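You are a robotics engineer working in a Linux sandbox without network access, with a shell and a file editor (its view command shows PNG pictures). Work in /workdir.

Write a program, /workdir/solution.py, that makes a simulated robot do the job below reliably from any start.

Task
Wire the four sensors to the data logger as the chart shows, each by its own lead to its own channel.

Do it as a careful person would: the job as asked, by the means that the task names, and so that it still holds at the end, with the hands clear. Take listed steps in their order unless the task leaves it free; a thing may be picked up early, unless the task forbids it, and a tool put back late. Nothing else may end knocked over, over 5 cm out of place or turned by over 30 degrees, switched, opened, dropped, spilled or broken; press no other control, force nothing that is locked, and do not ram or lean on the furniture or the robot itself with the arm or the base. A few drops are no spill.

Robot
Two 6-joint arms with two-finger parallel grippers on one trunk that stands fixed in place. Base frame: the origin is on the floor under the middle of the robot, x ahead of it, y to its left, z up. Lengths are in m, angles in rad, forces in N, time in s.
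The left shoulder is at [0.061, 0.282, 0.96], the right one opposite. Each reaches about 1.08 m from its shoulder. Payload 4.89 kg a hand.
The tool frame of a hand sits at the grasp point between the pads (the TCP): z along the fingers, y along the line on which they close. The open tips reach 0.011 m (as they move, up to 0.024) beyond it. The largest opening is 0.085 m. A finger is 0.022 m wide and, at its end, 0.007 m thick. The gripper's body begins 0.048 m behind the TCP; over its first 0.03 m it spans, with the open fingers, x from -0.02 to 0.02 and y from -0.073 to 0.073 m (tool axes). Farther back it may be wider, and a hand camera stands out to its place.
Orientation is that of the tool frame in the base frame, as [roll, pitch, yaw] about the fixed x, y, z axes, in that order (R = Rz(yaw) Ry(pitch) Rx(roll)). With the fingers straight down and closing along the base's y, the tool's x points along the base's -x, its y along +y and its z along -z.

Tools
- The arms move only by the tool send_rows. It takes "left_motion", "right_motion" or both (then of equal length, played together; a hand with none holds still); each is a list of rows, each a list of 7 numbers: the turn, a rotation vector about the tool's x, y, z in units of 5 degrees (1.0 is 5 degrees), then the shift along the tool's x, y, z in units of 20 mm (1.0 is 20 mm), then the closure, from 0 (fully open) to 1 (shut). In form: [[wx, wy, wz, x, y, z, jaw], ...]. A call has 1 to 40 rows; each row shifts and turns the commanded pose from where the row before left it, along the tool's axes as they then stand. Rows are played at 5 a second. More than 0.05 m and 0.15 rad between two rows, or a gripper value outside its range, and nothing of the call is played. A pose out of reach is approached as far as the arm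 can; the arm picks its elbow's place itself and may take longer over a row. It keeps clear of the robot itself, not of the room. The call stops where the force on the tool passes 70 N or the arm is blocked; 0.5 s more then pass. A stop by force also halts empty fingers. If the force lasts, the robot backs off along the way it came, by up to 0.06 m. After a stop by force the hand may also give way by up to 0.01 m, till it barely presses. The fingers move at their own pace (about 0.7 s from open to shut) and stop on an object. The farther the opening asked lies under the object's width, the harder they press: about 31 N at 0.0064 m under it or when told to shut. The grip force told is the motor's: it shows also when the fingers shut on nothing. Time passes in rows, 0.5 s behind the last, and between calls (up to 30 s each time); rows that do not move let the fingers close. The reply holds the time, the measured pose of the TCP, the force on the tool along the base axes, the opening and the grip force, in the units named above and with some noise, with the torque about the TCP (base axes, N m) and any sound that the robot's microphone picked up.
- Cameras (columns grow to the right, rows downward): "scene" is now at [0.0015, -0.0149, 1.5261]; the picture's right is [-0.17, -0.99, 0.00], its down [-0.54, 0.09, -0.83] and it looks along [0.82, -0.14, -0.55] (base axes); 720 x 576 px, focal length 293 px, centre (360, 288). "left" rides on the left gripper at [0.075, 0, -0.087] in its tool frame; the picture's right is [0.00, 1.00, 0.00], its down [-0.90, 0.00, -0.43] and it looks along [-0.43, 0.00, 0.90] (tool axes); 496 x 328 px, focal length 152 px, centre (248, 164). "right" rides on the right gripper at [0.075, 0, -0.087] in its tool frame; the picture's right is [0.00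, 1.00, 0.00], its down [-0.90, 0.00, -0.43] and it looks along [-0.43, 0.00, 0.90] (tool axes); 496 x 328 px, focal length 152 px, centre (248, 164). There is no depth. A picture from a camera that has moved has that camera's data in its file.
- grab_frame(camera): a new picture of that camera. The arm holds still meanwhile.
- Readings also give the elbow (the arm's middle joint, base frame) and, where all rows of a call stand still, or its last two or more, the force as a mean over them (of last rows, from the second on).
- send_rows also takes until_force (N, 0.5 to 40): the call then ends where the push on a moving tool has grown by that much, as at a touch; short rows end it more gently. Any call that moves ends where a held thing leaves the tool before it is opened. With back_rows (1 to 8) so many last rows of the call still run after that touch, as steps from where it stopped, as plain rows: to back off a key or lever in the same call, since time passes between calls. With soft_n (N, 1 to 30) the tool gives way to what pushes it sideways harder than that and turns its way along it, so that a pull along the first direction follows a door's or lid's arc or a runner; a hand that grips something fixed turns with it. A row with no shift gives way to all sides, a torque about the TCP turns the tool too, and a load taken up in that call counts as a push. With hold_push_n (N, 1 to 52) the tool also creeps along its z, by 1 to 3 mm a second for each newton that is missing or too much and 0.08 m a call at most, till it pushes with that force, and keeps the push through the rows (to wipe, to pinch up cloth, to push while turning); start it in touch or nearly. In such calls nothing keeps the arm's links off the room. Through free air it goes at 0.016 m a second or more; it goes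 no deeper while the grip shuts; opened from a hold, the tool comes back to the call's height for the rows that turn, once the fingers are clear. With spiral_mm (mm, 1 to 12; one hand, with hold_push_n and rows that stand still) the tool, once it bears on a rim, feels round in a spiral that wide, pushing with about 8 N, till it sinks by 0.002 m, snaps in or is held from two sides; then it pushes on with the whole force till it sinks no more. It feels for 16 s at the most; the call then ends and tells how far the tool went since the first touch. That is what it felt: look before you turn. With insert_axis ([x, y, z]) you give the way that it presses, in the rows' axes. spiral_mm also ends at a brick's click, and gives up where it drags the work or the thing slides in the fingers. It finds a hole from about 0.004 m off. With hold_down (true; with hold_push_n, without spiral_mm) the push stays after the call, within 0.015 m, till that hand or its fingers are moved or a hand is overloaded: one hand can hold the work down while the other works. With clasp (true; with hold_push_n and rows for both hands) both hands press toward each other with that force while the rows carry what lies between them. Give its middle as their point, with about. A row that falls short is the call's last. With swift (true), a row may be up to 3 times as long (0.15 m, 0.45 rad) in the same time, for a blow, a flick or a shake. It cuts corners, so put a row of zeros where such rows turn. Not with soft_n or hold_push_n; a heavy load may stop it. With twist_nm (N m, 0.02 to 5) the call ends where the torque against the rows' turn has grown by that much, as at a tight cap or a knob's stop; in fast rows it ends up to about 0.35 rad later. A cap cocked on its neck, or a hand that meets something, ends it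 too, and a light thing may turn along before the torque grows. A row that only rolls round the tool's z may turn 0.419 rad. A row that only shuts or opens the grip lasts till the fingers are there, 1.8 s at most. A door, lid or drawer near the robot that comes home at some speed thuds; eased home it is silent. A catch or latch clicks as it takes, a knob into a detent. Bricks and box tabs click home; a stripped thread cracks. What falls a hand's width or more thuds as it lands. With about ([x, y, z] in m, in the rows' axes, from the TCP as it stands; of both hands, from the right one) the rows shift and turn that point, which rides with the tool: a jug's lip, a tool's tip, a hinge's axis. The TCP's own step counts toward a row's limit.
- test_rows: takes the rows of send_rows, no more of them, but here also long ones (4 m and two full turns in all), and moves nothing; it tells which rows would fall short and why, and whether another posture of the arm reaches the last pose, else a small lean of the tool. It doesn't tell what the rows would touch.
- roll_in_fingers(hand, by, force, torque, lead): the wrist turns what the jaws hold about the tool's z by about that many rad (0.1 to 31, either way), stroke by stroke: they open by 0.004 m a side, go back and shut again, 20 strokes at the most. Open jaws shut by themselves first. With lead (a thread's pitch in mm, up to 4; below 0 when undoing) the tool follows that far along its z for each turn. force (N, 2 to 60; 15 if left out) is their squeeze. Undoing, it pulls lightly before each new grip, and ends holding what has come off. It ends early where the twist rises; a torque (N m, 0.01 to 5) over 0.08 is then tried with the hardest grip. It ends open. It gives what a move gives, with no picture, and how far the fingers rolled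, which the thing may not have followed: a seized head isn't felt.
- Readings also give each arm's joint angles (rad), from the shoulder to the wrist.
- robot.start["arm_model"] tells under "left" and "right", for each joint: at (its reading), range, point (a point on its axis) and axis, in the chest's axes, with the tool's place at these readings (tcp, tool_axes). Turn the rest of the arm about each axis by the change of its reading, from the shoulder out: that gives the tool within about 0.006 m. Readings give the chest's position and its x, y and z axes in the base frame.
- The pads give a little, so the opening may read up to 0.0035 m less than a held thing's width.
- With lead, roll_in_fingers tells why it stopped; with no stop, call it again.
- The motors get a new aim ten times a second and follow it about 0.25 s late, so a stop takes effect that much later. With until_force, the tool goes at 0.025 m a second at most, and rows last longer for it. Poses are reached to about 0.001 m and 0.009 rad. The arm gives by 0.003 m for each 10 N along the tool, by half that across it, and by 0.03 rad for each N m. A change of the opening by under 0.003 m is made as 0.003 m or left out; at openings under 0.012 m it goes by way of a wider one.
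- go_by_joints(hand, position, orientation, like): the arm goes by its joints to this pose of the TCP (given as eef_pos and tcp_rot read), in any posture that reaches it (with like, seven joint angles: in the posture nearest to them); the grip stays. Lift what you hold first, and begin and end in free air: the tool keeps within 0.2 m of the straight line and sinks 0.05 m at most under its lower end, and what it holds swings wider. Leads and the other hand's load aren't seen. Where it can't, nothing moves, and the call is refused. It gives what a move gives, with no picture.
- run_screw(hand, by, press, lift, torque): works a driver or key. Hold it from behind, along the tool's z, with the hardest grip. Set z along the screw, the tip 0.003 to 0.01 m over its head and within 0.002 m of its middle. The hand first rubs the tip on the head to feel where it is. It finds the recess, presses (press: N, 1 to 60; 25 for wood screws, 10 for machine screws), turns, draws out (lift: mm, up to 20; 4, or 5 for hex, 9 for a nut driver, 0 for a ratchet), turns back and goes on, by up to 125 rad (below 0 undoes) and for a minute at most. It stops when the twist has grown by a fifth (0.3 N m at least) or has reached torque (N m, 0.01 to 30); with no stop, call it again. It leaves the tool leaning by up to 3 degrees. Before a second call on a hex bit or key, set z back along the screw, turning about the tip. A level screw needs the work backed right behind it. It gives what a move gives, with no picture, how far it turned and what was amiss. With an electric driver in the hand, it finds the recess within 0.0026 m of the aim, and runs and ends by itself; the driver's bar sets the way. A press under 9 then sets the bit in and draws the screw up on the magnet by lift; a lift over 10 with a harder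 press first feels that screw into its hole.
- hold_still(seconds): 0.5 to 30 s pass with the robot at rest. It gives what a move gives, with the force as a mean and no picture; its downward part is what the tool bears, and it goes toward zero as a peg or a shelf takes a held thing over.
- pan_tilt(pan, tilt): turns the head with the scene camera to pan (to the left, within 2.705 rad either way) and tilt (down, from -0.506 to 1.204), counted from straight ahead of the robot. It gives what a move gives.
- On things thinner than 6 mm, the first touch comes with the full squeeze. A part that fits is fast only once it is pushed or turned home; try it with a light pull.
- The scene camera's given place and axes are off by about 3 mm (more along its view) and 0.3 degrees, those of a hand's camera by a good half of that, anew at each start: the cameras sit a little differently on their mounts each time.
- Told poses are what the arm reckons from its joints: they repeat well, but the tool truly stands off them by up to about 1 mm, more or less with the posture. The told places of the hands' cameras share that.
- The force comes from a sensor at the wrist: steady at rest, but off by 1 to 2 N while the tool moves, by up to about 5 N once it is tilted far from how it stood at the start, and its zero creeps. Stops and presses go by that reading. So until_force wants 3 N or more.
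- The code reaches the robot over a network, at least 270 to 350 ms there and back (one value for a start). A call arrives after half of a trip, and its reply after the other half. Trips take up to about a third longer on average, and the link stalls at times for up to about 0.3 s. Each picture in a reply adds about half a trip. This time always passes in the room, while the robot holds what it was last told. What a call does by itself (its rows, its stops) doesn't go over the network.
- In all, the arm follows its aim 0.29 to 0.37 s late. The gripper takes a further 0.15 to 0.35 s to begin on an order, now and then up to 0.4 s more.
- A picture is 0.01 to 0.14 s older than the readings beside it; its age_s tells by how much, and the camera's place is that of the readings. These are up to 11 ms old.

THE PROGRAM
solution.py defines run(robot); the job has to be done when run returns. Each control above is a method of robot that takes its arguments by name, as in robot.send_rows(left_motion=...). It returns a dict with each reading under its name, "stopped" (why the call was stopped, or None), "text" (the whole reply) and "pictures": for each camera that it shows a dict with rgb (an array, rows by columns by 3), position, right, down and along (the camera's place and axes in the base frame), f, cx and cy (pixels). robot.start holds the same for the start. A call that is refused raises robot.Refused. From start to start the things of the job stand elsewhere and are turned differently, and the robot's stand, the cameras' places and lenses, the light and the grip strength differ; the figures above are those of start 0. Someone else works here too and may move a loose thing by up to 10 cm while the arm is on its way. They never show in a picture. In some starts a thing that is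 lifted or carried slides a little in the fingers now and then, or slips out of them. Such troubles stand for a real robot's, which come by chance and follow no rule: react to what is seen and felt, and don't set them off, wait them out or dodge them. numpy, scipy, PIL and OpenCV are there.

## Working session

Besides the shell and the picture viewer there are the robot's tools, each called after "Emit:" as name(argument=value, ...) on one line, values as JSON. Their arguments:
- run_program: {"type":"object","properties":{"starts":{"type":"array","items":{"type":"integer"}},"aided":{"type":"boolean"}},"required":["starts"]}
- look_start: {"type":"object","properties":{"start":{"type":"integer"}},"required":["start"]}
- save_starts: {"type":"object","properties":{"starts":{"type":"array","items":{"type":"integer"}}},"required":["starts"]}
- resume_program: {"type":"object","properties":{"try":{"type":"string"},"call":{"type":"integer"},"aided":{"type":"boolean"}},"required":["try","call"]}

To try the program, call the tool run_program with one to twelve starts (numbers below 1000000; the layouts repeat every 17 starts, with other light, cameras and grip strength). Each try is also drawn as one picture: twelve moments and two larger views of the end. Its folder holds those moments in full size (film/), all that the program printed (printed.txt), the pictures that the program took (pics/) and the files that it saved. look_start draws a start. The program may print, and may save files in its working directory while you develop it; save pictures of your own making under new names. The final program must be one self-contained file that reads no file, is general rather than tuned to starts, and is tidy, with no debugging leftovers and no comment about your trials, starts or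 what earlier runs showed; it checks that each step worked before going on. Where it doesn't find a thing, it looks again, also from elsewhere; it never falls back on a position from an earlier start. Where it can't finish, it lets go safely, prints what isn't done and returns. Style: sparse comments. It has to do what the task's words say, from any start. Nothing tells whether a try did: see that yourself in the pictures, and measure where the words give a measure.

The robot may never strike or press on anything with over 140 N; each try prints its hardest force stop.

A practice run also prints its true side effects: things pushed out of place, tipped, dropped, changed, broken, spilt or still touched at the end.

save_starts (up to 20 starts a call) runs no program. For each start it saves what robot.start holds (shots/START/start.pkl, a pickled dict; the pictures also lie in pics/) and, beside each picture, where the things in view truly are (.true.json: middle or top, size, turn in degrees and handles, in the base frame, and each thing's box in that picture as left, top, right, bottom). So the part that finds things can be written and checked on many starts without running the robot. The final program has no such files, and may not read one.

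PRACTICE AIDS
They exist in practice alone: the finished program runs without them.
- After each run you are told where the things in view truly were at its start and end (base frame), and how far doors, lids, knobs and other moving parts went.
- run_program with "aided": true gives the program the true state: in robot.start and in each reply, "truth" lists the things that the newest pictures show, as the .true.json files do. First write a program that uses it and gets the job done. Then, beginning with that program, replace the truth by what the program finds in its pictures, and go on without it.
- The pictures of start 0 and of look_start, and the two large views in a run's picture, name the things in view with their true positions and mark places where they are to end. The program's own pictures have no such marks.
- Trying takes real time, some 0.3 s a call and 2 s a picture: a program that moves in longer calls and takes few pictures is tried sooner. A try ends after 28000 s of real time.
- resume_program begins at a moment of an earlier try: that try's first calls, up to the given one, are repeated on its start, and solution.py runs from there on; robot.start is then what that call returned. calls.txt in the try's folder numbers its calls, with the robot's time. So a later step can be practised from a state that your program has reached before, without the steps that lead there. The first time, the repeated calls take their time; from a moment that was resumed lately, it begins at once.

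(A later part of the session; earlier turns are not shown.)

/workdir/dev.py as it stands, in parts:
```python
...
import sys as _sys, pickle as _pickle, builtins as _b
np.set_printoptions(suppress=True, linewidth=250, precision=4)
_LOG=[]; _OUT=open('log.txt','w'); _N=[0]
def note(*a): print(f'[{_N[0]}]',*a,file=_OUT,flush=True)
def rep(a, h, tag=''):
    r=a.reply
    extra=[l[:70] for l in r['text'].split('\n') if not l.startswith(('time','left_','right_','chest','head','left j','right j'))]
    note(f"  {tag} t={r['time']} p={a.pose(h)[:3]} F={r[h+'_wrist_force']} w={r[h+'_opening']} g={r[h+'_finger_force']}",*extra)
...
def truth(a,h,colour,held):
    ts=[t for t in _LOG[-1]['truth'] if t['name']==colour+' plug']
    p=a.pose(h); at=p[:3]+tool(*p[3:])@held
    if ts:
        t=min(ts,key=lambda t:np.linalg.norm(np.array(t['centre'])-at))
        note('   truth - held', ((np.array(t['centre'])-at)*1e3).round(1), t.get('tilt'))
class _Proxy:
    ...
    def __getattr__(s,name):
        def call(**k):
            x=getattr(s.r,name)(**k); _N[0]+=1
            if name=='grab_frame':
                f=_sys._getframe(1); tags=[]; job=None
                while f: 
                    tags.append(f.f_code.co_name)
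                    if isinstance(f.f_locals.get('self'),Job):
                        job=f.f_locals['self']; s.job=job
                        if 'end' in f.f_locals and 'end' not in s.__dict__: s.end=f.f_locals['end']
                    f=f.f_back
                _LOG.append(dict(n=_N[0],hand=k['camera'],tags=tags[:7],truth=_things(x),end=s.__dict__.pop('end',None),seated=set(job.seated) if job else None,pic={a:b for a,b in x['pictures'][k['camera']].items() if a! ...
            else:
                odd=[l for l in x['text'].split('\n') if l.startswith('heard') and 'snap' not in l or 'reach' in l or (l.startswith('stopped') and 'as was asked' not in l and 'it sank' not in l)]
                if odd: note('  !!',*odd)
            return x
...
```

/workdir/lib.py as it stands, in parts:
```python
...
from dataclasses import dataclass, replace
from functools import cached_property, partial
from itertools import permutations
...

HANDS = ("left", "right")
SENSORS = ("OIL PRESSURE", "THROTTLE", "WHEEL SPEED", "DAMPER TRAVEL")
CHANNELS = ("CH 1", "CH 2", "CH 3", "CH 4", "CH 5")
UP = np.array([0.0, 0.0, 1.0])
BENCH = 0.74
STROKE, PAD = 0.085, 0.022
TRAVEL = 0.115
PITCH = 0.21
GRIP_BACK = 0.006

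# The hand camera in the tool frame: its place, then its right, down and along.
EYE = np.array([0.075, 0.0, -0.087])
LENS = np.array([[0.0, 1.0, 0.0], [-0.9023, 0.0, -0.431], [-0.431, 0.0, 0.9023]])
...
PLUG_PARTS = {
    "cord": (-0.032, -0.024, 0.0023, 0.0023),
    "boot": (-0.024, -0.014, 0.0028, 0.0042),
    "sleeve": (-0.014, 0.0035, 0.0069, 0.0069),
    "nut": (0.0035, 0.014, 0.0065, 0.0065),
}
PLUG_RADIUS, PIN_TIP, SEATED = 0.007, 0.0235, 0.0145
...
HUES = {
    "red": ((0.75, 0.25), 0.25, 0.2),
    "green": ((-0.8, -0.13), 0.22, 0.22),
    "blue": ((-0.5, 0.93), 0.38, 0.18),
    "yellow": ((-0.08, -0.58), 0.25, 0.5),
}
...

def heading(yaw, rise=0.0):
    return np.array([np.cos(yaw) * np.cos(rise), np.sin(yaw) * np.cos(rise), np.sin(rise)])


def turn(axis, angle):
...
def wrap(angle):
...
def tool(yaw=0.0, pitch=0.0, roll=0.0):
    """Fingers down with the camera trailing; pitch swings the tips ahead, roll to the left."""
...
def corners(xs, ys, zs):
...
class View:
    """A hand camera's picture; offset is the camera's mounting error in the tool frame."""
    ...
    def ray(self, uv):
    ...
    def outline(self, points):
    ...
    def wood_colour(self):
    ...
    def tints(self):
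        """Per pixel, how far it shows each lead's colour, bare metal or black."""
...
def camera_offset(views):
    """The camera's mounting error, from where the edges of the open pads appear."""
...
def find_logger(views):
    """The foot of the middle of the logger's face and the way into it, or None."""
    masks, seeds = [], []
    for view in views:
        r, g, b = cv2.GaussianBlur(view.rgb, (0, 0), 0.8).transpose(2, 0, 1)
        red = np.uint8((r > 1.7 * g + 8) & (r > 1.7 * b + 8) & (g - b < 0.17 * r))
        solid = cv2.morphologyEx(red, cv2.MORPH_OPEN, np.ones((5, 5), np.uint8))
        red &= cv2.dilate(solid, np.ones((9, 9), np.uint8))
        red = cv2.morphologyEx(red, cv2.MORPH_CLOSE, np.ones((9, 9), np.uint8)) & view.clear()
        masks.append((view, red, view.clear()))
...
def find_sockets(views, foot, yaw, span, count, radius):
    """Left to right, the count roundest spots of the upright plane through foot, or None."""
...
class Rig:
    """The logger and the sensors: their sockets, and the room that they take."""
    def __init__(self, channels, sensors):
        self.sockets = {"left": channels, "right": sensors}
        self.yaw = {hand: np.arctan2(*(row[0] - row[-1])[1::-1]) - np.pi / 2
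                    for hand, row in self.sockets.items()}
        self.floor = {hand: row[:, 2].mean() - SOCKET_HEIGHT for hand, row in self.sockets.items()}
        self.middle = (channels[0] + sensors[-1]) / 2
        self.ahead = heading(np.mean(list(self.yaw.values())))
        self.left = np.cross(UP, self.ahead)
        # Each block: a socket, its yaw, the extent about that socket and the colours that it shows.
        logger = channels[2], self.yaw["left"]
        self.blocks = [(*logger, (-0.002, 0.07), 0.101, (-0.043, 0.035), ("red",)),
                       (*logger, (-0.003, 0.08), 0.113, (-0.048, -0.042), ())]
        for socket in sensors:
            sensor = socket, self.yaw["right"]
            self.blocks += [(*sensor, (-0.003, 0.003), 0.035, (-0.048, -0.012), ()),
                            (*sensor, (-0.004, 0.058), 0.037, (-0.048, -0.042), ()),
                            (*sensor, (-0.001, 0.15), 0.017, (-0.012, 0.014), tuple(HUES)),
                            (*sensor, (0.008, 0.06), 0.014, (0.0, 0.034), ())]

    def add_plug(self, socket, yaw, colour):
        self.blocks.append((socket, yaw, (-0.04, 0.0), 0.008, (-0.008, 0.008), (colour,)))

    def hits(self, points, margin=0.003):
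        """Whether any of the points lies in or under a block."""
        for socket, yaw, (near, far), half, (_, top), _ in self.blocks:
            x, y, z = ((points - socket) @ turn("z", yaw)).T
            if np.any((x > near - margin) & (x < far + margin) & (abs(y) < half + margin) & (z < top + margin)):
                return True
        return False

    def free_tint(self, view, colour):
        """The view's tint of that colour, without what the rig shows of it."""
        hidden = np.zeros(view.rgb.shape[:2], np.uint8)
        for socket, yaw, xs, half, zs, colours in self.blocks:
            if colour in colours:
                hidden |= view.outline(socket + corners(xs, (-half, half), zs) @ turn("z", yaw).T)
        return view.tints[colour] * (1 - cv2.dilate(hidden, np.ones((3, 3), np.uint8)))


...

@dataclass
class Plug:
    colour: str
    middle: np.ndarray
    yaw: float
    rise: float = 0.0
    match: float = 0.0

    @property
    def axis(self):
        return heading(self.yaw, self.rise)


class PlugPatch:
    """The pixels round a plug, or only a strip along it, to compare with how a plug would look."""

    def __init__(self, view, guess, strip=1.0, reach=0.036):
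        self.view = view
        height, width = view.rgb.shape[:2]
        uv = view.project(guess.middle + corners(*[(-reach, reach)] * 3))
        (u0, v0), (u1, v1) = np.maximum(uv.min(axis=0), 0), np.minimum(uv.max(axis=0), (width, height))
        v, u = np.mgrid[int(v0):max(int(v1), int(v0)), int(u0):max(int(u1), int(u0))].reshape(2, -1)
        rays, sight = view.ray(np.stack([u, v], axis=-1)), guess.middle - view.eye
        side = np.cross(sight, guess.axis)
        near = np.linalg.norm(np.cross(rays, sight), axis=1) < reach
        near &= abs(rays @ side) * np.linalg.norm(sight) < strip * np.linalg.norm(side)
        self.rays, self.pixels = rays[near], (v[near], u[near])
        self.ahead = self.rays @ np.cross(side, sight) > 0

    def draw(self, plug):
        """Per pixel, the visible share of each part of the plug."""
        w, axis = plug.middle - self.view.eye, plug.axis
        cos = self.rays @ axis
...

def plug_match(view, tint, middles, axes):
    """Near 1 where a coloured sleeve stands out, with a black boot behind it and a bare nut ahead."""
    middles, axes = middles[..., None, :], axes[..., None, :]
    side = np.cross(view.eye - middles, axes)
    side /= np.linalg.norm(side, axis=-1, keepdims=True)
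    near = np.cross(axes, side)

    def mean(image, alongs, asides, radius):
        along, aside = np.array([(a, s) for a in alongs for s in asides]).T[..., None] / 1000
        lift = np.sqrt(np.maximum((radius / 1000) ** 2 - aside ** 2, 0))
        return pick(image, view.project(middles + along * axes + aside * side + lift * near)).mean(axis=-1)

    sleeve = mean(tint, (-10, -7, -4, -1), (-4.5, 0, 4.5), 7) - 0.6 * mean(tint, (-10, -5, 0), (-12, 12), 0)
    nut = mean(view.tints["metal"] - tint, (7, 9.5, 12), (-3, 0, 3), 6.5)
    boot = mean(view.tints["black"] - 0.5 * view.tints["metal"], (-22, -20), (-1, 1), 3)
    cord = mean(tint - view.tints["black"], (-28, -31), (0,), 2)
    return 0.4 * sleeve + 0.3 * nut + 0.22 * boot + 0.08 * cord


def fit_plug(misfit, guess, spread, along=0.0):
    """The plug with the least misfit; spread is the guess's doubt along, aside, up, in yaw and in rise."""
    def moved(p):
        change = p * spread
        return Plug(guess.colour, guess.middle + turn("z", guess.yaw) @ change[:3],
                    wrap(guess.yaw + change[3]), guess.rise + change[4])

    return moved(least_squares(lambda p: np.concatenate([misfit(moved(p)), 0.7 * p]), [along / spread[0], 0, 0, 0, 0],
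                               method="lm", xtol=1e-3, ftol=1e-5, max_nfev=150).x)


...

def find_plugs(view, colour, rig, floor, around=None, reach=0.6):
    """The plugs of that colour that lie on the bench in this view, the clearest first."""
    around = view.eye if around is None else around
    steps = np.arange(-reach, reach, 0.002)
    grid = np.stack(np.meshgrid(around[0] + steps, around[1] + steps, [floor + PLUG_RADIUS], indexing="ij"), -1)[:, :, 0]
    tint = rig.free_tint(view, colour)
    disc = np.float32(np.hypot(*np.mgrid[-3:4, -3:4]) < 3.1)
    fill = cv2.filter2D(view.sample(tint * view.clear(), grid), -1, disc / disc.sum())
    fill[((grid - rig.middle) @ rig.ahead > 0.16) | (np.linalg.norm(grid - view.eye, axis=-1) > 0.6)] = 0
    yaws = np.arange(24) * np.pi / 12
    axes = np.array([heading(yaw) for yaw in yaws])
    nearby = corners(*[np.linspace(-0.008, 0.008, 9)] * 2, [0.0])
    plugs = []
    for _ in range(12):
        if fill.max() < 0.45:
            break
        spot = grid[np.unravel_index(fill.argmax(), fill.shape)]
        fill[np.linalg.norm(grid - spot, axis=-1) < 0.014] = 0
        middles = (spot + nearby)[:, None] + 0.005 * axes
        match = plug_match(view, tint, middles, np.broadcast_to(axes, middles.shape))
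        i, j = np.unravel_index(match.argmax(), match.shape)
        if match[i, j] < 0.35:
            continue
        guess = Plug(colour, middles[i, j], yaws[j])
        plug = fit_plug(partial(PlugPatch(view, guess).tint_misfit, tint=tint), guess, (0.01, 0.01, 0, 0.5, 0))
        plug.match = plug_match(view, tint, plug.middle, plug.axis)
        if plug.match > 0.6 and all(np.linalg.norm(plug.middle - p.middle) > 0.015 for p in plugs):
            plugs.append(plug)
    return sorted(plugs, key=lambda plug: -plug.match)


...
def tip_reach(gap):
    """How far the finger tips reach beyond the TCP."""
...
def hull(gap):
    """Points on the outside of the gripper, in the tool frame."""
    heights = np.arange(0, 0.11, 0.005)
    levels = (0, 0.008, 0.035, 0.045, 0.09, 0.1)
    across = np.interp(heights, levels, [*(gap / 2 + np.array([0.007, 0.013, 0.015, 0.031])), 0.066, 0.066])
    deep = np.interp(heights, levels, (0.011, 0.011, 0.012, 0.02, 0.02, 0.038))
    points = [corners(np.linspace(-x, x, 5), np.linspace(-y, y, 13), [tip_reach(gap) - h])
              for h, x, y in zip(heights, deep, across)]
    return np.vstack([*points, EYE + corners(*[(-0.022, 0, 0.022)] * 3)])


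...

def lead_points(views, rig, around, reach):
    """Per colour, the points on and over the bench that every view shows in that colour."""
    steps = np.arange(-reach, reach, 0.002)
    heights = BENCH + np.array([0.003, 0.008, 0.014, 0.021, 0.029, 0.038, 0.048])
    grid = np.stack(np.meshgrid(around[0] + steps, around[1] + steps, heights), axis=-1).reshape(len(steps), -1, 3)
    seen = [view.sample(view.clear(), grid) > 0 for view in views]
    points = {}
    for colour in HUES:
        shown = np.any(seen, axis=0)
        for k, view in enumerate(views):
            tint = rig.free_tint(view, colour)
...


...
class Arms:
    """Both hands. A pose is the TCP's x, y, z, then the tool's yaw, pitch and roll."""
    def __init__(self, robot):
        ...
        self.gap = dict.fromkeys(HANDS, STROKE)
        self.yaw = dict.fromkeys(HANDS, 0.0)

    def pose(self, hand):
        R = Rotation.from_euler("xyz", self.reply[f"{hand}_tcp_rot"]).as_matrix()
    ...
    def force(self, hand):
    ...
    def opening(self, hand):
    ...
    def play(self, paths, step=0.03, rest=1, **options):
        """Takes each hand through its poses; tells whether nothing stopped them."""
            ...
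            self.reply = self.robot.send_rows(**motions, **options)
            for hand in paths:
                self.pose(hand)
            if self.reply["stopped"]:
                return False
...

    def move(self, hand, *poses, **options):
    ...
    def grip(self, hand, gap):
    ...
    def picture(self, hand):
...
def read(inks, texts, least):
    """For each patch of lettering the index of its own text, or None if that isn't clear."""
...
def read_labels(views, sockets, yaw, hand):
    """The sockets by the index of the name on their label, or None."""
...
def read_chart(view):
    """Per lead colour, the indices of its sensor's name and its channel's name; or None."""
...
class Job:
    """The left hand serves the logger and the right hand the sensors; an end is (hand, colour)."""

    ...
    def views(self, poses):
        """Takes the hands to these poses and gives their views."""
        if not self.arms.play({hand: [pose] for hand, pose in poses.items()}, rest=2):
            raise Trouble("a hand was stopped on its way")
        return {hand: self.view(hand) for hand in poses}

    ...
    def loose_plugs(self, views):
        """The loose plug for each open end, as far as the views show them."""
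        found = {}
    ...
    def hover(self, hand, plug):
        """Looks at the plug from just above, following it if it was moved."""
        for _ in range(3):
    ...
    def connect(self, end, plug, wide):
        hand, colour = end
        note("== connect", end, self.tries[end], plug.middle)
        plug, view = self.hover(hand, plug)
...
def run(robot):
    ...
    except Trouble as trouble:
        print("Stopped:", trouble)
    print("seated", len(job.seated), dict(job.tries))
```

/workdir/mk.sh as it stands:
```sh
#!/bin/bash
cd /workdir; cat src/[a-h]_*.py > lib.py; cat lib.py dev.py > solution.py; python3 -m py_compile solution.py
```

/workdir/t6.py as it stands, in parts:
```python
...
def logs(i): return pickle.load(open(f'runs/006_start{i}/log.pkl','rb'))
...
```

```bash
cd /workdir; cp -r src src_v1; python3 - <<'E'
import re
def sub(path, pairs):
    s=open(path).read()
    for a,b in pairs:
        assert a in s,(path,a)
        s=s.replace(a,b)
    open(path,'w').write(s)
def cut(path,a,b,new=''):
    s=open(path).read(); i=s.index(a); j=s.index(b,i) if b else len(s)
    open(path,'w').write(s[:i]+new+s[j:])

sub('src/a_head.py',[('HANDS = ("left", "right")','HANDS = {"left": 1, "right": -1}'),
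 ('from functools import cached_property, partial','from functools import cached_property')])

cut('src/d_plug.py','@dataclass\nclass Plug','def plug_match','''@dataclass
class Plug:
    colour: str
    middle: np.ndarray
    yaw: float
    match: float = 0.0

    @property
    def axis(self):
        return heading(self.yaw)


def draw_plug(view, rays, plug):
    """Per ray, the share of its pixel that each part of the plug covers."""
    w, axis = plug.middle - view.eye, plug.axis
    cos = rays @ axis
    sin = np.sqrt(np.maximum(1 - cos ** 2, 1e-3))
    aside = abs(rays @ np.cross(axis, w)) / sin
    along = (rays @ w * cos - w @ axis) / sin ** 2
    soft = 0.45 * (w @ view.axes[2]) / view.f
    shares, left = {}, 1.0
    for name, (a, b, ra, rb) in list(PLUG_PARTS.items())[::1 if w @ axis > 0 else -1]:
        radius = np.interp(along, (a, b), (ra, rb))
        depth = np.sqrt(np.maximum(radius ** 2 - aside ** 2, 0)) * abs(cos) / sin
        cover = (expit((radius - aside) / soft) * expit((along + depth - a) * sin / soft)
                 * expit((b - along + depth) * sin / soft))
        shares[name] = np.minimum(cover, left)
        left = left - shares[name]
    return shares


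''')
cut('src/d_plug.py','def fit_plug','def find_plugs','''def fit_plug(view, tint, guess):
    """The plug near the guess whose drawing suits the picture best."""
    v, u = np.nonzero(view.outline(guess.middle + corners(*[(-0.036, 0.036)] * 3)))
    rays = view.ray(np.stack([u, v], axis=-1))
    near = np.linalg.norm(np.cross(rays, guess.middle - view.eye), axis=1) < 0.036
    rays, coloured, black = rays[near], tint[v, u][near], view.tints["black"][v, u][near]

    def moved(p):
        return Plug(guess.colour, guess.middle + [0.01 * p[0], 0.01 * p[1], 0], wrap(guess.yaw + 0.5 * p[2]))

    def misfit(p):
        part = draw_plug(view, rays, moved(p))
        return np.concatenate([coloured - part["sleeve"] - part["cord"], black - part["boot"], 0.7 * p])

    return moved(least_squares(misfit, np.zeros(3), method="lm", xtol=1e-3, ftol=1e-5, max_nfev=150).x)


''')
sub('src/d_plug.py',[('''        guess = Plug(colour, middles[i, j], yaws[j])
        plug = fit_plug(partial(PlugPatch(view, guess).tint_misfit, tint=tint), guess, (0.01, 0.01, 0, 0.5, 0))
''','''        plug = fit_plug(view, tint, Plug(colour, middles[i, j], yaws[j]))
'''),('''    middles, axes = middles[..., None, :], axes[..., None, :]
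''','''    middles, axes = np.broadcast_arrays(middles[..., None, :], axes[..., None, :])
'''),('plug_match(view, tint, middles, np.broadcast_to(axes, middles.shape))','plug_match(view, tint, middles, axes)'),
('fill[((grid - rig.middle) @ rig.ahead > 0.16) |','fill[(rig.back(grid) < -0.16) |')])
sub('src/a_head.py',[('''def heading(yaw, rise=0.0):
    return np.array([np.cos(yaw) * np.cos(rise), np.sin(yaw) * np.cos(rise), np.sin(rise)])''','''def heading(yaw):
    return np.array([np.cos(yaw), np.sin(yaw), 0.0])''')])

cut('src/c_rig.py','    def add_plug','    def free_tint','''    def back(self, points):
        return (self.middle - points) @ self.ahead

    def aside(self, points):
        return (points - self.middle) @ self.left

    def all_blocks(self):
        return self.blocks + [(socket, self.yaw[hand], (-0.04, 0.0), 0.008, (-0.008, 0.008), (colour,))
                              for (hand, colour), socket in self.seated.items()]

    def hits(self, points, margin):
        """Whether any of the points lies in or under a block."""
        for socket, yaw, (near, far), half, (_, top), _ in self.all_blocks():
            x, y, z = ((points - socket) @ turn("z", yaw)).T
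            if np.any((x > near - margin) & (x < far + margin) & (abs(y) < half + margin) & (z < top + margin)):
                return True
        return False

''')
sub('src/c_rig.py',[('in self.blocks:\n            if colour in','in self.all_blocks():\n            if colour in'),
('        self.left = np.cross(UP, self.ahead)\n','        self.left = np.cross(UP, self.ahead)\n        self.seated = {}\n')])

cut('src/e_grasp.py','    return np.vstack([*points, EYE','def lead_points','''    return np.vstack([*points, EYE + corners(*[(-0.007, 0.007)] * 3)])


@dataclass
class Grasp:
    """The pads come down over spot, gap apart, until their tips are between two heights over
    the floor. Then they shut to squeeze, and should stop between two widths."""
    kind: str
    spot: np.ndarray
    yaw: float
    pitch: float
    gap: float
    heights: tuple
    widths: tuple
    squeeze: float = 0.0

    def pose(self, floor):
        z = floor + self.heights[0] + tip_reach(self.gap) * np.cos(self.pitch) + PAD / 2 * np.sin(self.pitch)
        x, y, _ = self.spot - heading(self.yaw) * (z - self.spot[2]) * np.tan(self.pitch)
        return np.array([x, y, z, self.yaw, self.pitch, 0.0])

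    def hits(self, rig, margin=0.003, way=0.0):
        pose = self.pose(BENCH + 0.002)
        return rig.hits(pose[:3] + way + hull(self.gap) @ tool(*pose[3:]).T, margin)

    def crowding(self, points):
        """How many of the points are in the way of the fingers, or under a plug that is to lie flat."""
        x, y, z = ((points - self.spot) @ turn("z", self.yaw)).T
        near = (abs(x) < PAD / 2 + 0.003) & (abs(y) < self.gap / 2 + np.interp(z, (0, 0.01), (0.008, 0.014)))
        if self.kind == "deep":
            near |= (x > 0) & (x < 0.02) & (abs(y) < 0.01)
        return np.count_nonzero(near & (points[:, 2] > BENCH + self.heights[1]))


def deep_grasp(plug):
    """By the sleeve, ready to be plugged in."""
    return Grasp("deep", plug.middle - GRIP_BACK * plug.axis, plug.yaw, PITCH, 0.022, (-0.001, 0.0025), (0.012, 0.0155))


def shallow_grasp(plug):
    """By the sleeve, with the tips above the cords that lie beside it."""
    return Grasp("shallow", plug.middle - GRIP_BACK * plug.axis, plug.yaw, 0.0, 0.022, (0.004, 0.009), (0.011, 0.016), 0.01)


def end_grasps(plug, rig):
    """By the shoulders of sleeve and nut, with the gripper's narrow side to the rig."""
    across = heading(plug.yaw + np.pi / 2)
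    across *= np.sign(across @ rig.ahead)
    yaw = np.arctan2(across[1], across[0])
    square = np.clip(wrap(rig.yaw["left"] - yaw), -0.3, 0.3)
    return [Grasp("ends", plug.middle - back * across, yaw + share * square, pitch, 0.038, (0.007, 0.0135),
                  (0.0266, 0.031), 0.0255)
            for pitch in (0.0, 0.15) for share in (0, 0.5, 1) for back in (0.0, 0.004, 0.008)]


def cord_grasps(plug, cord):
    """By the cord where it lies on the bench, nearest to the plug first."""
    cord = cord[(cord[:, 2] < BENCH + 0.004) & (np.linalg.norm(cord - plug.middle, axis=1) > 0.03)]
    grasps = []
    for point in sorted(cord, key=lambda p: np.linalg.norm(p - plug.middle)):
        near = cord[np.linalg.norm(cord - point, axis=1) < 0.012]
        if len(near) < 12 or any(np.linalg.norm(point - g.spot) < 0.008 for g in grasps):
            continue
        spot = near.mean(axis=0)
        _, spread, (way, *_) = np.linalg.svd(near - spot, full_matrices=False)
        way *= np.sign(way @ (plug.middle - spot))
        if spread[0] > 2 * spread[1]:
            grasps.append(Grasp("cord", spot, np.arctan2(way[1], way[0]), 0.0, 0.014, (-0.001, 0.0025), (0.0015, 0.007)))
    return grasps


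''')
sub('src/f_arms.py',[('''        self.yaw = dict.fromkeys(HANDS, 0.0)
''','''        self.yaw = dict.fromkeys(HANDS, 0.0)
        self.snapped = False
'''),('''            for hand in paths:
                self.pose(hand)
''','''            self.snapped |= "snap" in self.reply["text"]
            for hand in paths:
                self.pose(hand)
''')])
E
cat > src/h_job.py <<'E'
# ---------------------------------------------------------------- the job

class Trouble(Exception):
    pass


def first(attempts, failure):
    """The result of the first attempt that has one."""
    for result in attempts:
        if result is not None:
            return result
    raise Trouble(failure)


def camera_pose(eye, yaw, pitch):
    return np.array([*(eye - tool(yaw, pitch) @ EYE), yaw, pitch, 0.0])


def at_height(pose, z):
    return np.array([*pose[:2], z, *pose[3:]])


class Job:
    """The left hand serves the logger and the right hand the sensors; an end is (hand, colour)."""

    def __init__(self, robot):
        self.arms = Arms(robot)
        self.offset = {hand: np.zeros(3) for hand in HANDS}
        self.wood = dict.fromkeys(HANDS)
        self.rig = None
        self.sockets = {}
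        self.setbacks = Counter()
        self.shifts = Counter()
        self.awkward = set()
        self.shifted = None

    def views(self, poses):
        """Takes the hands to these poses and gives their views."""
        if not self.arms.play({hand: [pose] for hand, pose in poses.items()}, rest=2):
            raise Trouble("a hand was stopped on its way")
        return {hand: View(self.arms.picture(hand), self.offset[hand], self.wood[hand]) for hand in poses}

    def look(self, hand, pose):
        return self.views({hand: pose})[hand]

    # Finding the sockets and reading the chart.

    def survey(self):
        plain = [self.views({hand: [0.62, side * y, 0.92, 0, -0.26, 0] for hand, side in HANDS.items()})
                 for y in (0.22, 0.3)]
        self.offset = {hand: camera_offset([views[hand] for views in plain]) for hand in HANDS}
        note("offset", self.offset)
        foot, yaw = first((self.overview(*place) for place in ((0.72, 0.0), (0.62, 0.15), (0.66, -0.15))),
                          "the logger wasn't found")
        rows, named = {}, {}
        for hand, name in zip(HANDS, ("logger's", "sensors'")):
            attempts = (self.socket_row(hand, foot, yaw, shift)
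                        for shift in ((0, 0, 0), (0.015, 0.02, 0.005), (-0.025, -0.02, 0.01)))
            rows[hand], named[hand] = first(attempts, f"the {name} sockets weren't made out")
        self.rig = rig = Rig(rows["left"], rows["right"])
        note("rig", rows["left"].mean(0), rows["right"].mean(0), rig.yaw)
        self.arms.move("left", self.lookout("left"))
        eyes = (rig.middle - back * rig.ahead + aside * rig.left + 0.165 * UP
                for back, aside in ((0.11, -0.07), (0.16, 0.0), (0.14, -0.18), (0.06, -0.07), (0.1, 0.08)))
        chart = first((read_chart(self.look("right", camera_pose(eye, yaw, 1.12))) for eye in eyes),
                      "the chart couldn't be read")
        note("read", np.array(read.log).round(2).ravel())
        for colour, (sensor, channel) in chart.items():
            print(f"{SENSORS[sensor]}: {colour} lead to {CHANNELS[channel]}")
            self.sockets["left", colour], self.sockets["right", colour] = named["left"][channel], named["right"][sensor]

    def overview(self, x, y):
        views = self.views({hand: [x, y + 0.23 * side, 1.0, 0, 0.26, 0] for hand, side in HANDS.items()})
        self.wood = {hand: view.wood_colour() for hand, view in views.items()}
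        return None if any(wood is None for wood in self.wood.values()) else find_logger(views.values())

    def socket_row(self, hand, foot, yaw, shift):
        """That hand's sockets from left to right and by their labels, or None."""
        if hand == "left":
            eyes, row = ((0.06, 0.14), (-0.06, 0.1), (0.06, 0.1)), ((-0.13, 0.13), len(CHANNELS), 0.011)
        else:
            eyes, row = ((-0.42, 0.1), (-0.335, 0.1), (-0.25, 0.1)), ((-0.52, -0.14), len(SENSORS), 0.008)
        views = [self.look(hand, camera_pose(foot + turn("z", yaw) @ np.add((-0.13, *eye), shift), yaw, 0.96))
                 for eye in eyes]
        sockets = find_sockets(views, foot, yaw, *row)
        named = sockets is not None and read_labels(views, sockets, yaw, hand)
        return (sockets, named) if named else None

    # Choosing what to do next.

    def open_ends(self):
        return [end for end in self.sockets if end not in self.rig.seated]

    def wire(self):
        for _ in range(STEPS):
            if not self.open_ends():
                for end in self.sockets:
                    if not self.sits_home(end):
                        del self.rig.seated[end]
                if not self.open_ends():
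                    return
            for place in ((0.25, 0.32), (0.17, 0.45), (0.33, 0.2), (0.1, 0.25)):
                views = self.views({hand: self.lookout(hand, *place) for hand in HANDS})
                if plugs := self.loose_plugs(views):
                    note("plugs", {k: (p.middle.round(3), round(p.yaw, 2), round(float(p.match), 2)) for k, p in plugs.items()} if _ == 0 else (len(plugs), len(self.open_ends())))
                    end = self.next_end(plugs)
                    self.connect(end, plugs[end], views[end[0]])
                    break
            else:
                raise Trouble("a plug wasn't found")

    def lookout(self, hand, back=0.25, aside=0.32):
        eye = self.rig.middle - back * self.rig.ahead + HANDS[hand] * aside * self.rig.left + 0.25 * UP
        return camera_pose(eye, self.rig.yaw[hand], 0.17)

    def loose_plugs(self, views):
        """The loose plug for each open end, as far as the views show them."""
        rig, found = self.rig, {}
        for colour in {colour for _, colour in self.open_ends()}:
            hands = [hand for hand, own in self.open_ends() if own == colour]
            seen = [p for hand, view in views.items() for p in find_plugs(view, colour, rig, rig.floor[hand])]
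            plugs = []
            for plug in sorted(seen, key=lambda p: -p.match):
                if len(plugs) < len(hands) and all(np.linalg.norm(plug.middle - p.middle) > 0.06 for p in plugs):
                    plugs.append(plug)
            for plug in sorted(plugs, key=lambda p: -abs(rig.aside(p.middle))):
                hand = max(hands, key=lambda h: rig.aside(plug.middle) * HANDS[h])
                hands.remove(hand)
                found[hand, colour] = plug
        return found

    def next_end(self, plugs):
        """Cramped plugs go first, and the logger before the sensors. A lead is not laid over loose
        plugs, nor looped behind a loose lead, which the loop would push off the bench."""
        rig = self.rig
        back = {end: rig.back(plug.middle) for end, plug in plugs.items()}

        def cost(end):
            hand, colour = end
            others = [p.middle - self.sockets[end] for other, p in plugs.items() if other != end]
            covered = sum(-0.09 < p @ rig.left * HANDS[hand] < 0.045 and p @ rig.ahead > -0.19 for p in others)
            second = any(own == colour for _, own in rig.seated)
            outer = any(back[other] > max(back[end], 0.15) for other in plugs if other[1] != colour)
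            urgent = end == self.shifted or deep_grasp(plugs[end]).hits(rig)
            return (0.7 * self.setbacks[end] - 2 * urgent - (end == self.shifted) + 1.5 * covered
                    + 0.7 * (second and outer) + 0.3 * (hand == "right") - back[end])
        return min(plugs, key=cost)

    # Handling one plug.

    def connect(self, end, plug, wide):
        hand, colour = end
        note("== connect", end, self.setbacks[end], plug.middle, round(plug.yaw, 2))
        self.shifted = None
        self.setbacks[end] += 1
        plug, view = self.hover(hand, plug)
        if plug is None:
            return
        leads = lead_points([view, wide], self.rig, plug.middle, 0.2)
        others = np.vstack([points for own, points in leads.items() if own != colour])
        grasp = deep_grasp(plug)
        crowded = grasp.crowding(others) > 3 and self.setbacks[end] % 4
        note("deep", grasp.hits(self.rig), grasp.crowding(others), end in self.awkward)
        if grasp.hits(self.rig) or crowded or end in self.awkward:
            self.awkward.discard(end)
            return self.shift_plug(end, plug, leads[colour], others)
        if not self.take(hand, grasp):
            self.awkward.add(end)
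            return self.let_go(hand, grasp.gap)
        taken = self.arms.pose(hand)
        held = tool(*taken[3:]).T @ (plug.middle - taken[:3]) * [1, 0, 1]
        snapped = self.plug_in(end, held)
        if not snapped and self.holds(hand, grasp):
            self.set_down(hand, taken + [*self.free_way(end, plug, grasp, others), 0, 0, 0], TRAVEL)
        self.let_go(hand, grasp.gap)
        if snapped and self.sits_home(end):
            self.rig.seated[end] = self.sockets[end]

    def above(self, hand, grasp):
        pose = at_height(grasp.pose(self.rig.floor[hand]), self.rig.floor[hand] + TRAVEL)
        pose[3] = HANDS[hand] + wrap(pose[3] - HANDS[hand])
        return pose

    def hover(self, hand, plug):
        """Looks at the plug from just above, following it if it was moved."""
        for _ in range(3):
            view = self.look(hand, self.above(hand, deep_grasp(plug)))
            plugs = find_plugs(view, plug.colour, self.rig, self.rig.floor[hand], plug.middle, 0.14)
            if not plugs:
                break
            last, plug = plug, max(plugs, key=lambda p: p.match - np.linalg.norm(p.middle - plug.middle))
            note("hover", plug.middle - last.middle, round(plug.yaw - last.yaw, 2), round(float(plug.match), 2))
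            if np.linalg.norm(plug.middle - last.middle) < 0.02 and abs(wrap(plug.yaw - last.yaw)) < 0.4:
                return plug, view
        return None, None

    def shift_plug(self, end, plug, cord, others):
        """Moves a plug that can't be taken for plugging where it lies to a free place."""
        hand = end[0]
        grasps = [g for g in (shallow_grasp(plug), *end_grasps(plug, self.rig), *cord_grasps(plug, cord))
                  if not g.hits(self.rig)]
        if not grasps:
            note("no way to shift it")
            return

        def cost(grasp):
            far = max(np.linalg.norm(grasp.spot - plug.middle) - 0.02, 0) / 0.05
            return min(grasp.crowding(others) / 6, 2.5) + far + 0.3 * (grasp.kind == "ends") + self.shifts[end, grasp.kind]

        grasp = min(grasps, key=cost)
        self.shifts[end, grasp.kind] += 1
        way = self.free_way(end, plug, grasp, others, 0.025)
        note("shift", grasp.kind, grasp.crowding(others), grasp.spot - plug.middle, way)
        if self.take(hand, grasp):
            self.set_down(hand, self.arms.pose(hand) + [*way, 0, 0, 0], 0.05)
            self.shifted = end
        self.let_go(hand, grasp.gap)

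    def free_way(self, end, plug, grasp, others, least=0.0):
        """A short shift that takes the plug clear of the rig and the other leads."""
        rig, tree = self.rig, cKDTree(np.vstack([others[:, :2], [[9, 9]]]))
        anchors = [socket for (_, colour), socket in rig.seated.items() if colour == end[1]]
        body = np.linspace(-0.02, 0.014, 5)[:, None] * plug.axis

        def worth(way):
            middle, length = plug.middle + way, np.linalg.norm(way)
            room = min(tree.query((middle + body)[:, :2])[0].min(), 0.03)
            crossed = np.mean(tree.query(np.linspace(plug.middle, middle, 20)[:, :2])[0] < 0.004) * length
            beyond = [rig.back(middle) - 0.22, abs(rig.aside(middle)) - 0.45,
                      *(np.linalg.norm(middle - anchor) - 0.53 for anchor in anchors)]
            blocked = deep_grasp(plug).hits(rig, 0.012, way) or grasp.hits(rig, 0.001, way / 2)
            return room - 0.1 * length - 0.05 * abs(way @ plug.axis) - 0.3 * crossed - max(*beyond, 0) - blocked

        return max((length * heading(yaw) for length in (least, 0.035, 0.045, 0.06, 0.08, 0.1, 0.12)
                    for yaw in np.arange(16) * np.pi / 8), key=worth)

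    def take(self, hand, grasp):
        """Lowers the fingers and shuts them; tells whether they hold what they should."""
        arms, high = self.arms, self.above(hand, grasp)
        low = at_height(high, grasp.pose(self.rig.floor[hand])[2])
        arms.gap[hand] = grasp.gap
        arms.move(hand, high, rest=4)
        touched = not (arms.move(hand, at_height(low, low[2] + 0.015), until_force=6, rest=0)
                       and arms.move(hand, low, step=0.0015, until_force=3.5, rest=2))
        height = grasp.heights[0] + arms.pose(hand)[2] - low[2]
        rep(arms, hand, f"down {height:.4f}")
        if height > grasp.heights[1]:
            return False
        if touched or grasp.heights[0] < 0:
            arms.shift(hand, 0.0008 * UP, rest=0)
        arms.grip(hand, grasp.squeeze)
        rep(arms, hand, "grip")
        return self.holds(hand, grasp)

    def holds(self, hand, grasp):
        return grasp.widths[0] < self.arms.opening(hand) < grasp.widths[1]

    def carry(self, hand, pose, height):
        z = self.rig.floor[hand] + height
        return self.arms.move(hand, at_height(self.arms.pose(hand), z), at_height(pose, z), pose,
                              step=0.015, until_force=10, rest=2)

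    def set_down(self, hand, pose, height):
        self.carry(hand, at_height(pose, pose[2] + 0.015), height)
        rep(self.arms, hand, "carried")
        self.arms.move(hand, at_height(self.arms.pose(hand), pose[2] + 0.001), until_force=4, step=0.004)

    def let_go(self, hand, gap):
        self.arms.grip(hand, gap)
        pose = self.arms.pose(hand)
        self.arms.move(hand, at_height(pose, max(pose[2], self.rig.floor[hand] + TRAVEL)), step=0.015, rest=0)
        self.arms.gap[hand] = STROKE

    # Plugging in.

    def plug_in(self, end, held):
        """Tells whether the plug snapped home; if not, it is drawn back again."""
        arms, hand = self.arms, end[0]
        socket, yaw = self.sockets[end], self.rig.yaw[hand]
        ahead, R = heading(yaw), tool(yaw, PITCH)

        def pose(back):
            return np.array([*(socket - back * ahead - R @ held), yaw, PITCH, 0.0])

        def load():
            return arms.force(hand) - idle

        def ease(share):
            arms.shift(hand, share * load() * GIVE, step=0.003, rest=2)

        def press(least):
            start = arms.pose(hand)[:3]
            for _ in range(10):
                push, place = -load() @ ahead, arms.pose(hand)[:3]
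                if (arms.snapped or push > 33 or (push > 13 and (place - start) @ ahead < least)
                        or (place - pose(SEATED)[:3]) @ ahead > 0.007):
                    return
                arms.shift(hand, 0.0025 * ahead + 0.7 * (load() + push * ahead) * GIVE, step=0.002, rest=2)
                rep(arms, hand, f"push {(arms.pose(hand) - pose(SEATED))[:5] * 1e3}")

        carried = self.carry(hand, pose(0.05), TRAVEL)
        rep(arms, hand, "stage")
        truth(arms, hand, end[1], held)
        if not carried or arms.opening(hand) < 0.012:
            return False
        idle, arms.snapped = arms.force(hand), False
        if arms.move(hand, pose(0.049), pose(PIN_TIP + 0.004), until_force=4, rest=2):
            arms.move(hand, pose(PIN_TIP + 0.003), pose(SEATED - 0.003), step=0.0015, until_force=3.5, rest=2)
        rep(arms, hand, f"touch {(arms.pose(hand) - pose(SEATED))[:5] * 1e3}")
        press(0.001)
        ease(1.0)
        if not arms.snapped and (pose(SEATED) - arms.pose(hand))[:3] @ ahead > -0.004:
            arms.move(hand, rest=2, hold_push_n=8, spiral_mm=6, insert_axis=[*map(float, R.T @ ahead)])
            rep(arms, hand, f"spiral {(arms.pose(hand) - pose(SEATED))[:5] * 1e3}")
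            ease(0.7)
            press(0.0005)
            ease(1.0)
        rep(arms, hand, f"eased {(arms.pose(hand) - pose(SEATED))[:5] * 1e3}")
        if not arms.snapped:
            arms.shift(hand, -0.03 * ahead, step=0.006)
        return arms.snapped

    def plug_depth(self, end):
        """How far the plug's middle is seen to stand before its socket, or None if it isn't there."""
        hand, colour = end
        socket, yaw = self.sockets[end], self.rig.yaw[hand]
        depths = np.arange(0.008, 0.03, 0.0005)
        for back, aside in ((0.03, 0.0), (0.05, 0.06), (0.05, -0.06)):
            view = self.look(hand, camera_pose(socket + turn("z", yaw) @ (-back, aside, 0.16), yaw, 0.0))
            match = plug_match(view, view.tints[colour], socket - depths[:, None] * heading(yaw), heading(yaw))
            note("depth", end, round(depths[match.argmax()] * 1e3, 1), round(float(match.max()), 2))
            if match.max() > 0.55:
                return depths[match.argmax()]
        return None

    def sits_home(self, end):
        depth = self.plug_depth(end)
        return depth is not None and depth < SEATED + 0.006


def run(robot):
    job = Job(robot)
    try:
        job.survey()
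        job.wire()
    except Trouble as trouble:
        print("Stopped:", trouble)
    if job.rig:
        job.views({hand: job.lookout(hand) for hand in HANDS})
        print("seated", len(job.rig.seated), "setbacks", sum(job.setbacks.values()) - len(job.rig.seated))


E
python3 - <<'E'
s=open('/workdir/src/a_head.py').read()
s=s.replace("GRIP_BACK = 0.006\n","GRIP_BACK = 0.006\nGIVE = np.array([0.0002, 0.00017, 0.0003])\nSTEPS = 22\n")
open('/workdir/src/a_head.py','w').write(s)
s=open('/workdir/dev.py').read()
s=s.replace("""    ts=[t for t in _LOG[-1]""","""    r=a.reply; a.picture(h); a.reply=r
    ts=[t for t in _LOG[-1]""").replace("seated=set(job.seated) if job else None","seated=set(job.rig.seated) if job and job.rig else None")
s=s.replace("""note('   truth - held', ((np.array(t['centre'])-at)*1e3).round(1), t.get('tilt'))""","""note('   truth - held', ((np.array(t['centre'])-at)*1e3).round(1), t.get('tilt'), t.get('yaw'))""")
s=s.replace("precision=4","precision=4").replace("def rep(a, h, tag=''):\n","def rep(a, h, tag=''):\n    import re; tag=re.sub(r'(-?\\d+\\.\\d)\\d* *(?=[-\\d\\] ])',r'\\1 ',tag) if '[' in tag else tag\n")
open('/workdir/dev.py','w').write(s)
E
./mk.sh; python3 -m pyflakes lib.py 2>/dev/null | grep -v -E "note|rep|truth"; python3 - <<'E'
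from t6 import *
S=pickle.load(open('setup.pkl','rb'))
for i in (0,3):
    rig,off,wood=S[i]; rig=Rig(rig.sockets['left'],rig.sockets['right']); L=logs(i)
    v=View(L[0][1],off['left'],wood['left']); t=time.time()
    print([(c,p.middle*1e3,round(p.yaw,2),round(p.match,2)) for c in HUES for p in find_plugs(v,c,rig,0.74)],time.time()-t)
E
```

```text
[('red', array([717.6, 217.2, 747. ]), np.float64(1.5), np.float32(0.95)), ('green', array([824.9, 219.2, 747. ]), np.float64(1.72), np.float32(0.93)), ('blue', array([844.7, 292.7, 747. ]), np.float64(1.51), np.float32(0.83)), ('yellow', array([721.5, 305. , 747. ]), np.float64(1.72), np.float32(0.95))] 0.5458340644836426
[('red', array([730.3, 185.4, 747. ]), np.float64(1.59), np.float32(0.86)), ('green', array([799.9, 297.2, 747. ]), np.float64(1.69), np.float32(0.88)), ('blue', array([828.2, 222.7, 747. ]), np.float64(1.79), np.float32(0.74)), ('yellow', array([770.8, 152.2, 747. ]), np.float64(1.91), np.float32(0.74))] 0.3534975051879883
```

Emit:
run_program(starts=[0,3,4], aided=true)

```text
start 0: the program ran to its end; ended at 727 s after 305 calls; force stops 0; side effects: none; picture: runs/011_start0/film.png
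truly, at the start (base frame, m): green lead middle [0.832, -0.101, 0.743]; green plug middle [0.825, 0.22, 0.747], turned 7.0 degrees; green plug middle [0.835, -0.421, 0.747], turned -179.0 degrees; yellow lead middle [0.758, -0.012, 0.743]; yellow plug middle [0.722, 0.305, 0.747], turned -173.0 degrees; yellow plug middle [0.803, -0.329, 0.747], turned -172.0 degrees; blue lead middle [0.805, -0.026, 0.746]; blue plug middle [0.845, 0.293, 0.747], turned 177.0 degrees; blue plug middle [0.759, -0.345, 0.747], turned -10.0 degrees; red lead middle [0.695, -0.102, 0.743]; red plug middle [0.718, 0.218, 0.747], turned 175.0 degrees; red plug middle [0.671, -0.422, 0.747], turned 176.0 degrees
truly, at the end (base frame, m): green lead middle [0.718, -0.051, 0.766]; green plug middle [0.835, 0.143, 0.787], turned 76.0 degrees; green plug middle [0.835, -0.106, 0.788], turned -81.0 degrees; yellow lead middle [0.739, -0.068, 0.761]; yellow plug middle [0.836, 0.027, 0.788], turned -91.0 degrees; yellow plug middle [0.836, -0.187, 0.788], turned 98.0 degrees; blue lead middle [0.741, -0.034, 0.759]; blue plug middle [0.835, 0.183, 0.788], turned -86.0 degrees; blue plug middle [0.835, -0.269, 0.788], turned -90.0 degrees; red lead middle [0.723, -0.109, 0.76]; red plug middle [0.835, 0.104, 0.788], turned 58.0 degrees; red plug middle [0.836, -0.351, 0.788], turned -88.0 degrees
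OIL PRESSURE: green lead to CH 2
THROTTLE: yellow lead to CH 5
WHEEL SPEED: blue lead to CH 1
DAMPER TRAVEL: red lead to CH 3
seated 8 setbacks 5

start 3: the program ran to its end; ended at 711 s after 303 calls; force stops 0; side effects: none; picture: runs/011_start3/film.png
truly, at the start (base frame, m): green lead middle [0.843, -0.017, 0.744]; green plug middle [0.8, 0.298, 0.747], turned 6.0 degrees; green plug middle [0.87, -0.334, 0.747], turned -173.0 degrees; yellow lead middle [0.815, -0.161, 0.743]; yellow plug middle [0.77, 0.153, 0.747], turned 19.0 degrees; yellow plug middle [0.826, -0.481, 0.747], turned -178.0 degrees; blue lead middle [0.873, -0.092, 0.744]; blue plug middle [0.829, 0.223, 0.747], turned 11.0 degrees; blue plug middle [0.893, -0.409, 0.747], turned -174.0 degrees; red lead middle [0.735, -0.134, 0.743]; red plug middle [0.73, 0.187, 0.747], turned -180.0 degrees; red plug middle [0.74, -0.455, 0.747], turned -179.0 degrees
truly, at the end (base frame, m): green lead middle [0.81, 0.002, 0.76]; green plug middle [0.886, 0.144, 0.788], turned -91.0 degrees; green plug middle [0.886, -0.106, 0.788], turned 94.0 degrees; yellow lead middle [0.814, -0.133, 0.76]; yellow plug middle [0.885, 0.027, 0.789], turned 108.0 degrees; yellow plug middle [0.884, -0.187, 0.788], turned -89.0 degrees; blue lead middle [0.847, -0.086, 0.75]; blue plug middle [0.885, 0.182, 0.788], turned 92.0 degrees; blue plug middle [0.894, -0.401, 0.747], turned 3.0 degrees; red lead middle [0.769, -0.124, 0.759]; red plug middle [0.886, 0.104, 0.788], turned 69.0 degrees; red plug middle [0.885, -0.35, 0.788], turned -99.0 degrees
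OIL PRESSURE: green lead to CH 2
THROTTLE: yellow lead to CH 5
WHEEL SPEED: blue lead to CH 1
DAMPER TRAVEL: red lead to CH 3
seated 7 setbacks 15

start 4: the program ran to its end; ended at 552 s after 235 calls; force stops 0; side effects: none; picture: runs/011_start4/film.png
truly, at the start (base frame, m): green lead middle [0.743, 0.039, 0.743]; green plug middle [0.761, 0.356, 0.747], turned -2.0 degrees; green plug middle [0.644, -0.248, 0.747], turned 156.0 degrees; yellow lead middle [0.702, -0.056, 0.744]; yellow plug middle [0.697, 0.264, 0.747], turned -171.0 degrees; yellow plug middle [0.715, -0.375, 0.747], turned -2.0 degrees; blue lead middle [0.803, 0.075, 0.743]; blue plug middle [0.828, 0.395, 0.747], turned -4.0 degrees; blue plug middle [0.778, -0.245, 0.747], turned 172.0 degrees; red lead middle [0.637, 0.007, 0.743]; red plug middle [0.651, 0.327, 0.747], turned 0.0 degrees; red plug middle [0.627, -0.314, 0.747], turned -176.0 degrees
truly, at the end (base frame, m): green lead middle [0.684, 0.092, 0.758]; green plug middle [0.836, 0.194, 0.788], turned 2.0 degrees; green plug middle [0.836, -0.055, 0.788], turned -92.0 degrees; yellow lead middle [0.681, -0.046, 0.761]; yellow plug middle [0.835, 0.077, 0.787], turned 101.0 degrees; yellow plug middle [0.835, -0.137, 0.788], turned 88.0 degrees; blue lead middle [0.717, 0.009, 0.759]; blue plug middle [0.835, 0.233, 0.788], turned -41.0 degrees; blue plug middle [0.835, -0.219, 0.788], turned -88.0 degrees; red lead middle [0.715, -0.07, 0.766]; red plug middle [0.835, 0.154, 0.787], turned -63.0 degrees; red plug middle [0.834, -0.301, 0.788], turned -89.0 degrees
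OIL PRESSURE: green lead to CH 2
THROTTLE: yellow lead to CH 5
WHEEL SPEED: blue lead to CH 1
DAMPER TRAVEL: red lead to CH 3
seated 8 setbacks 0
```

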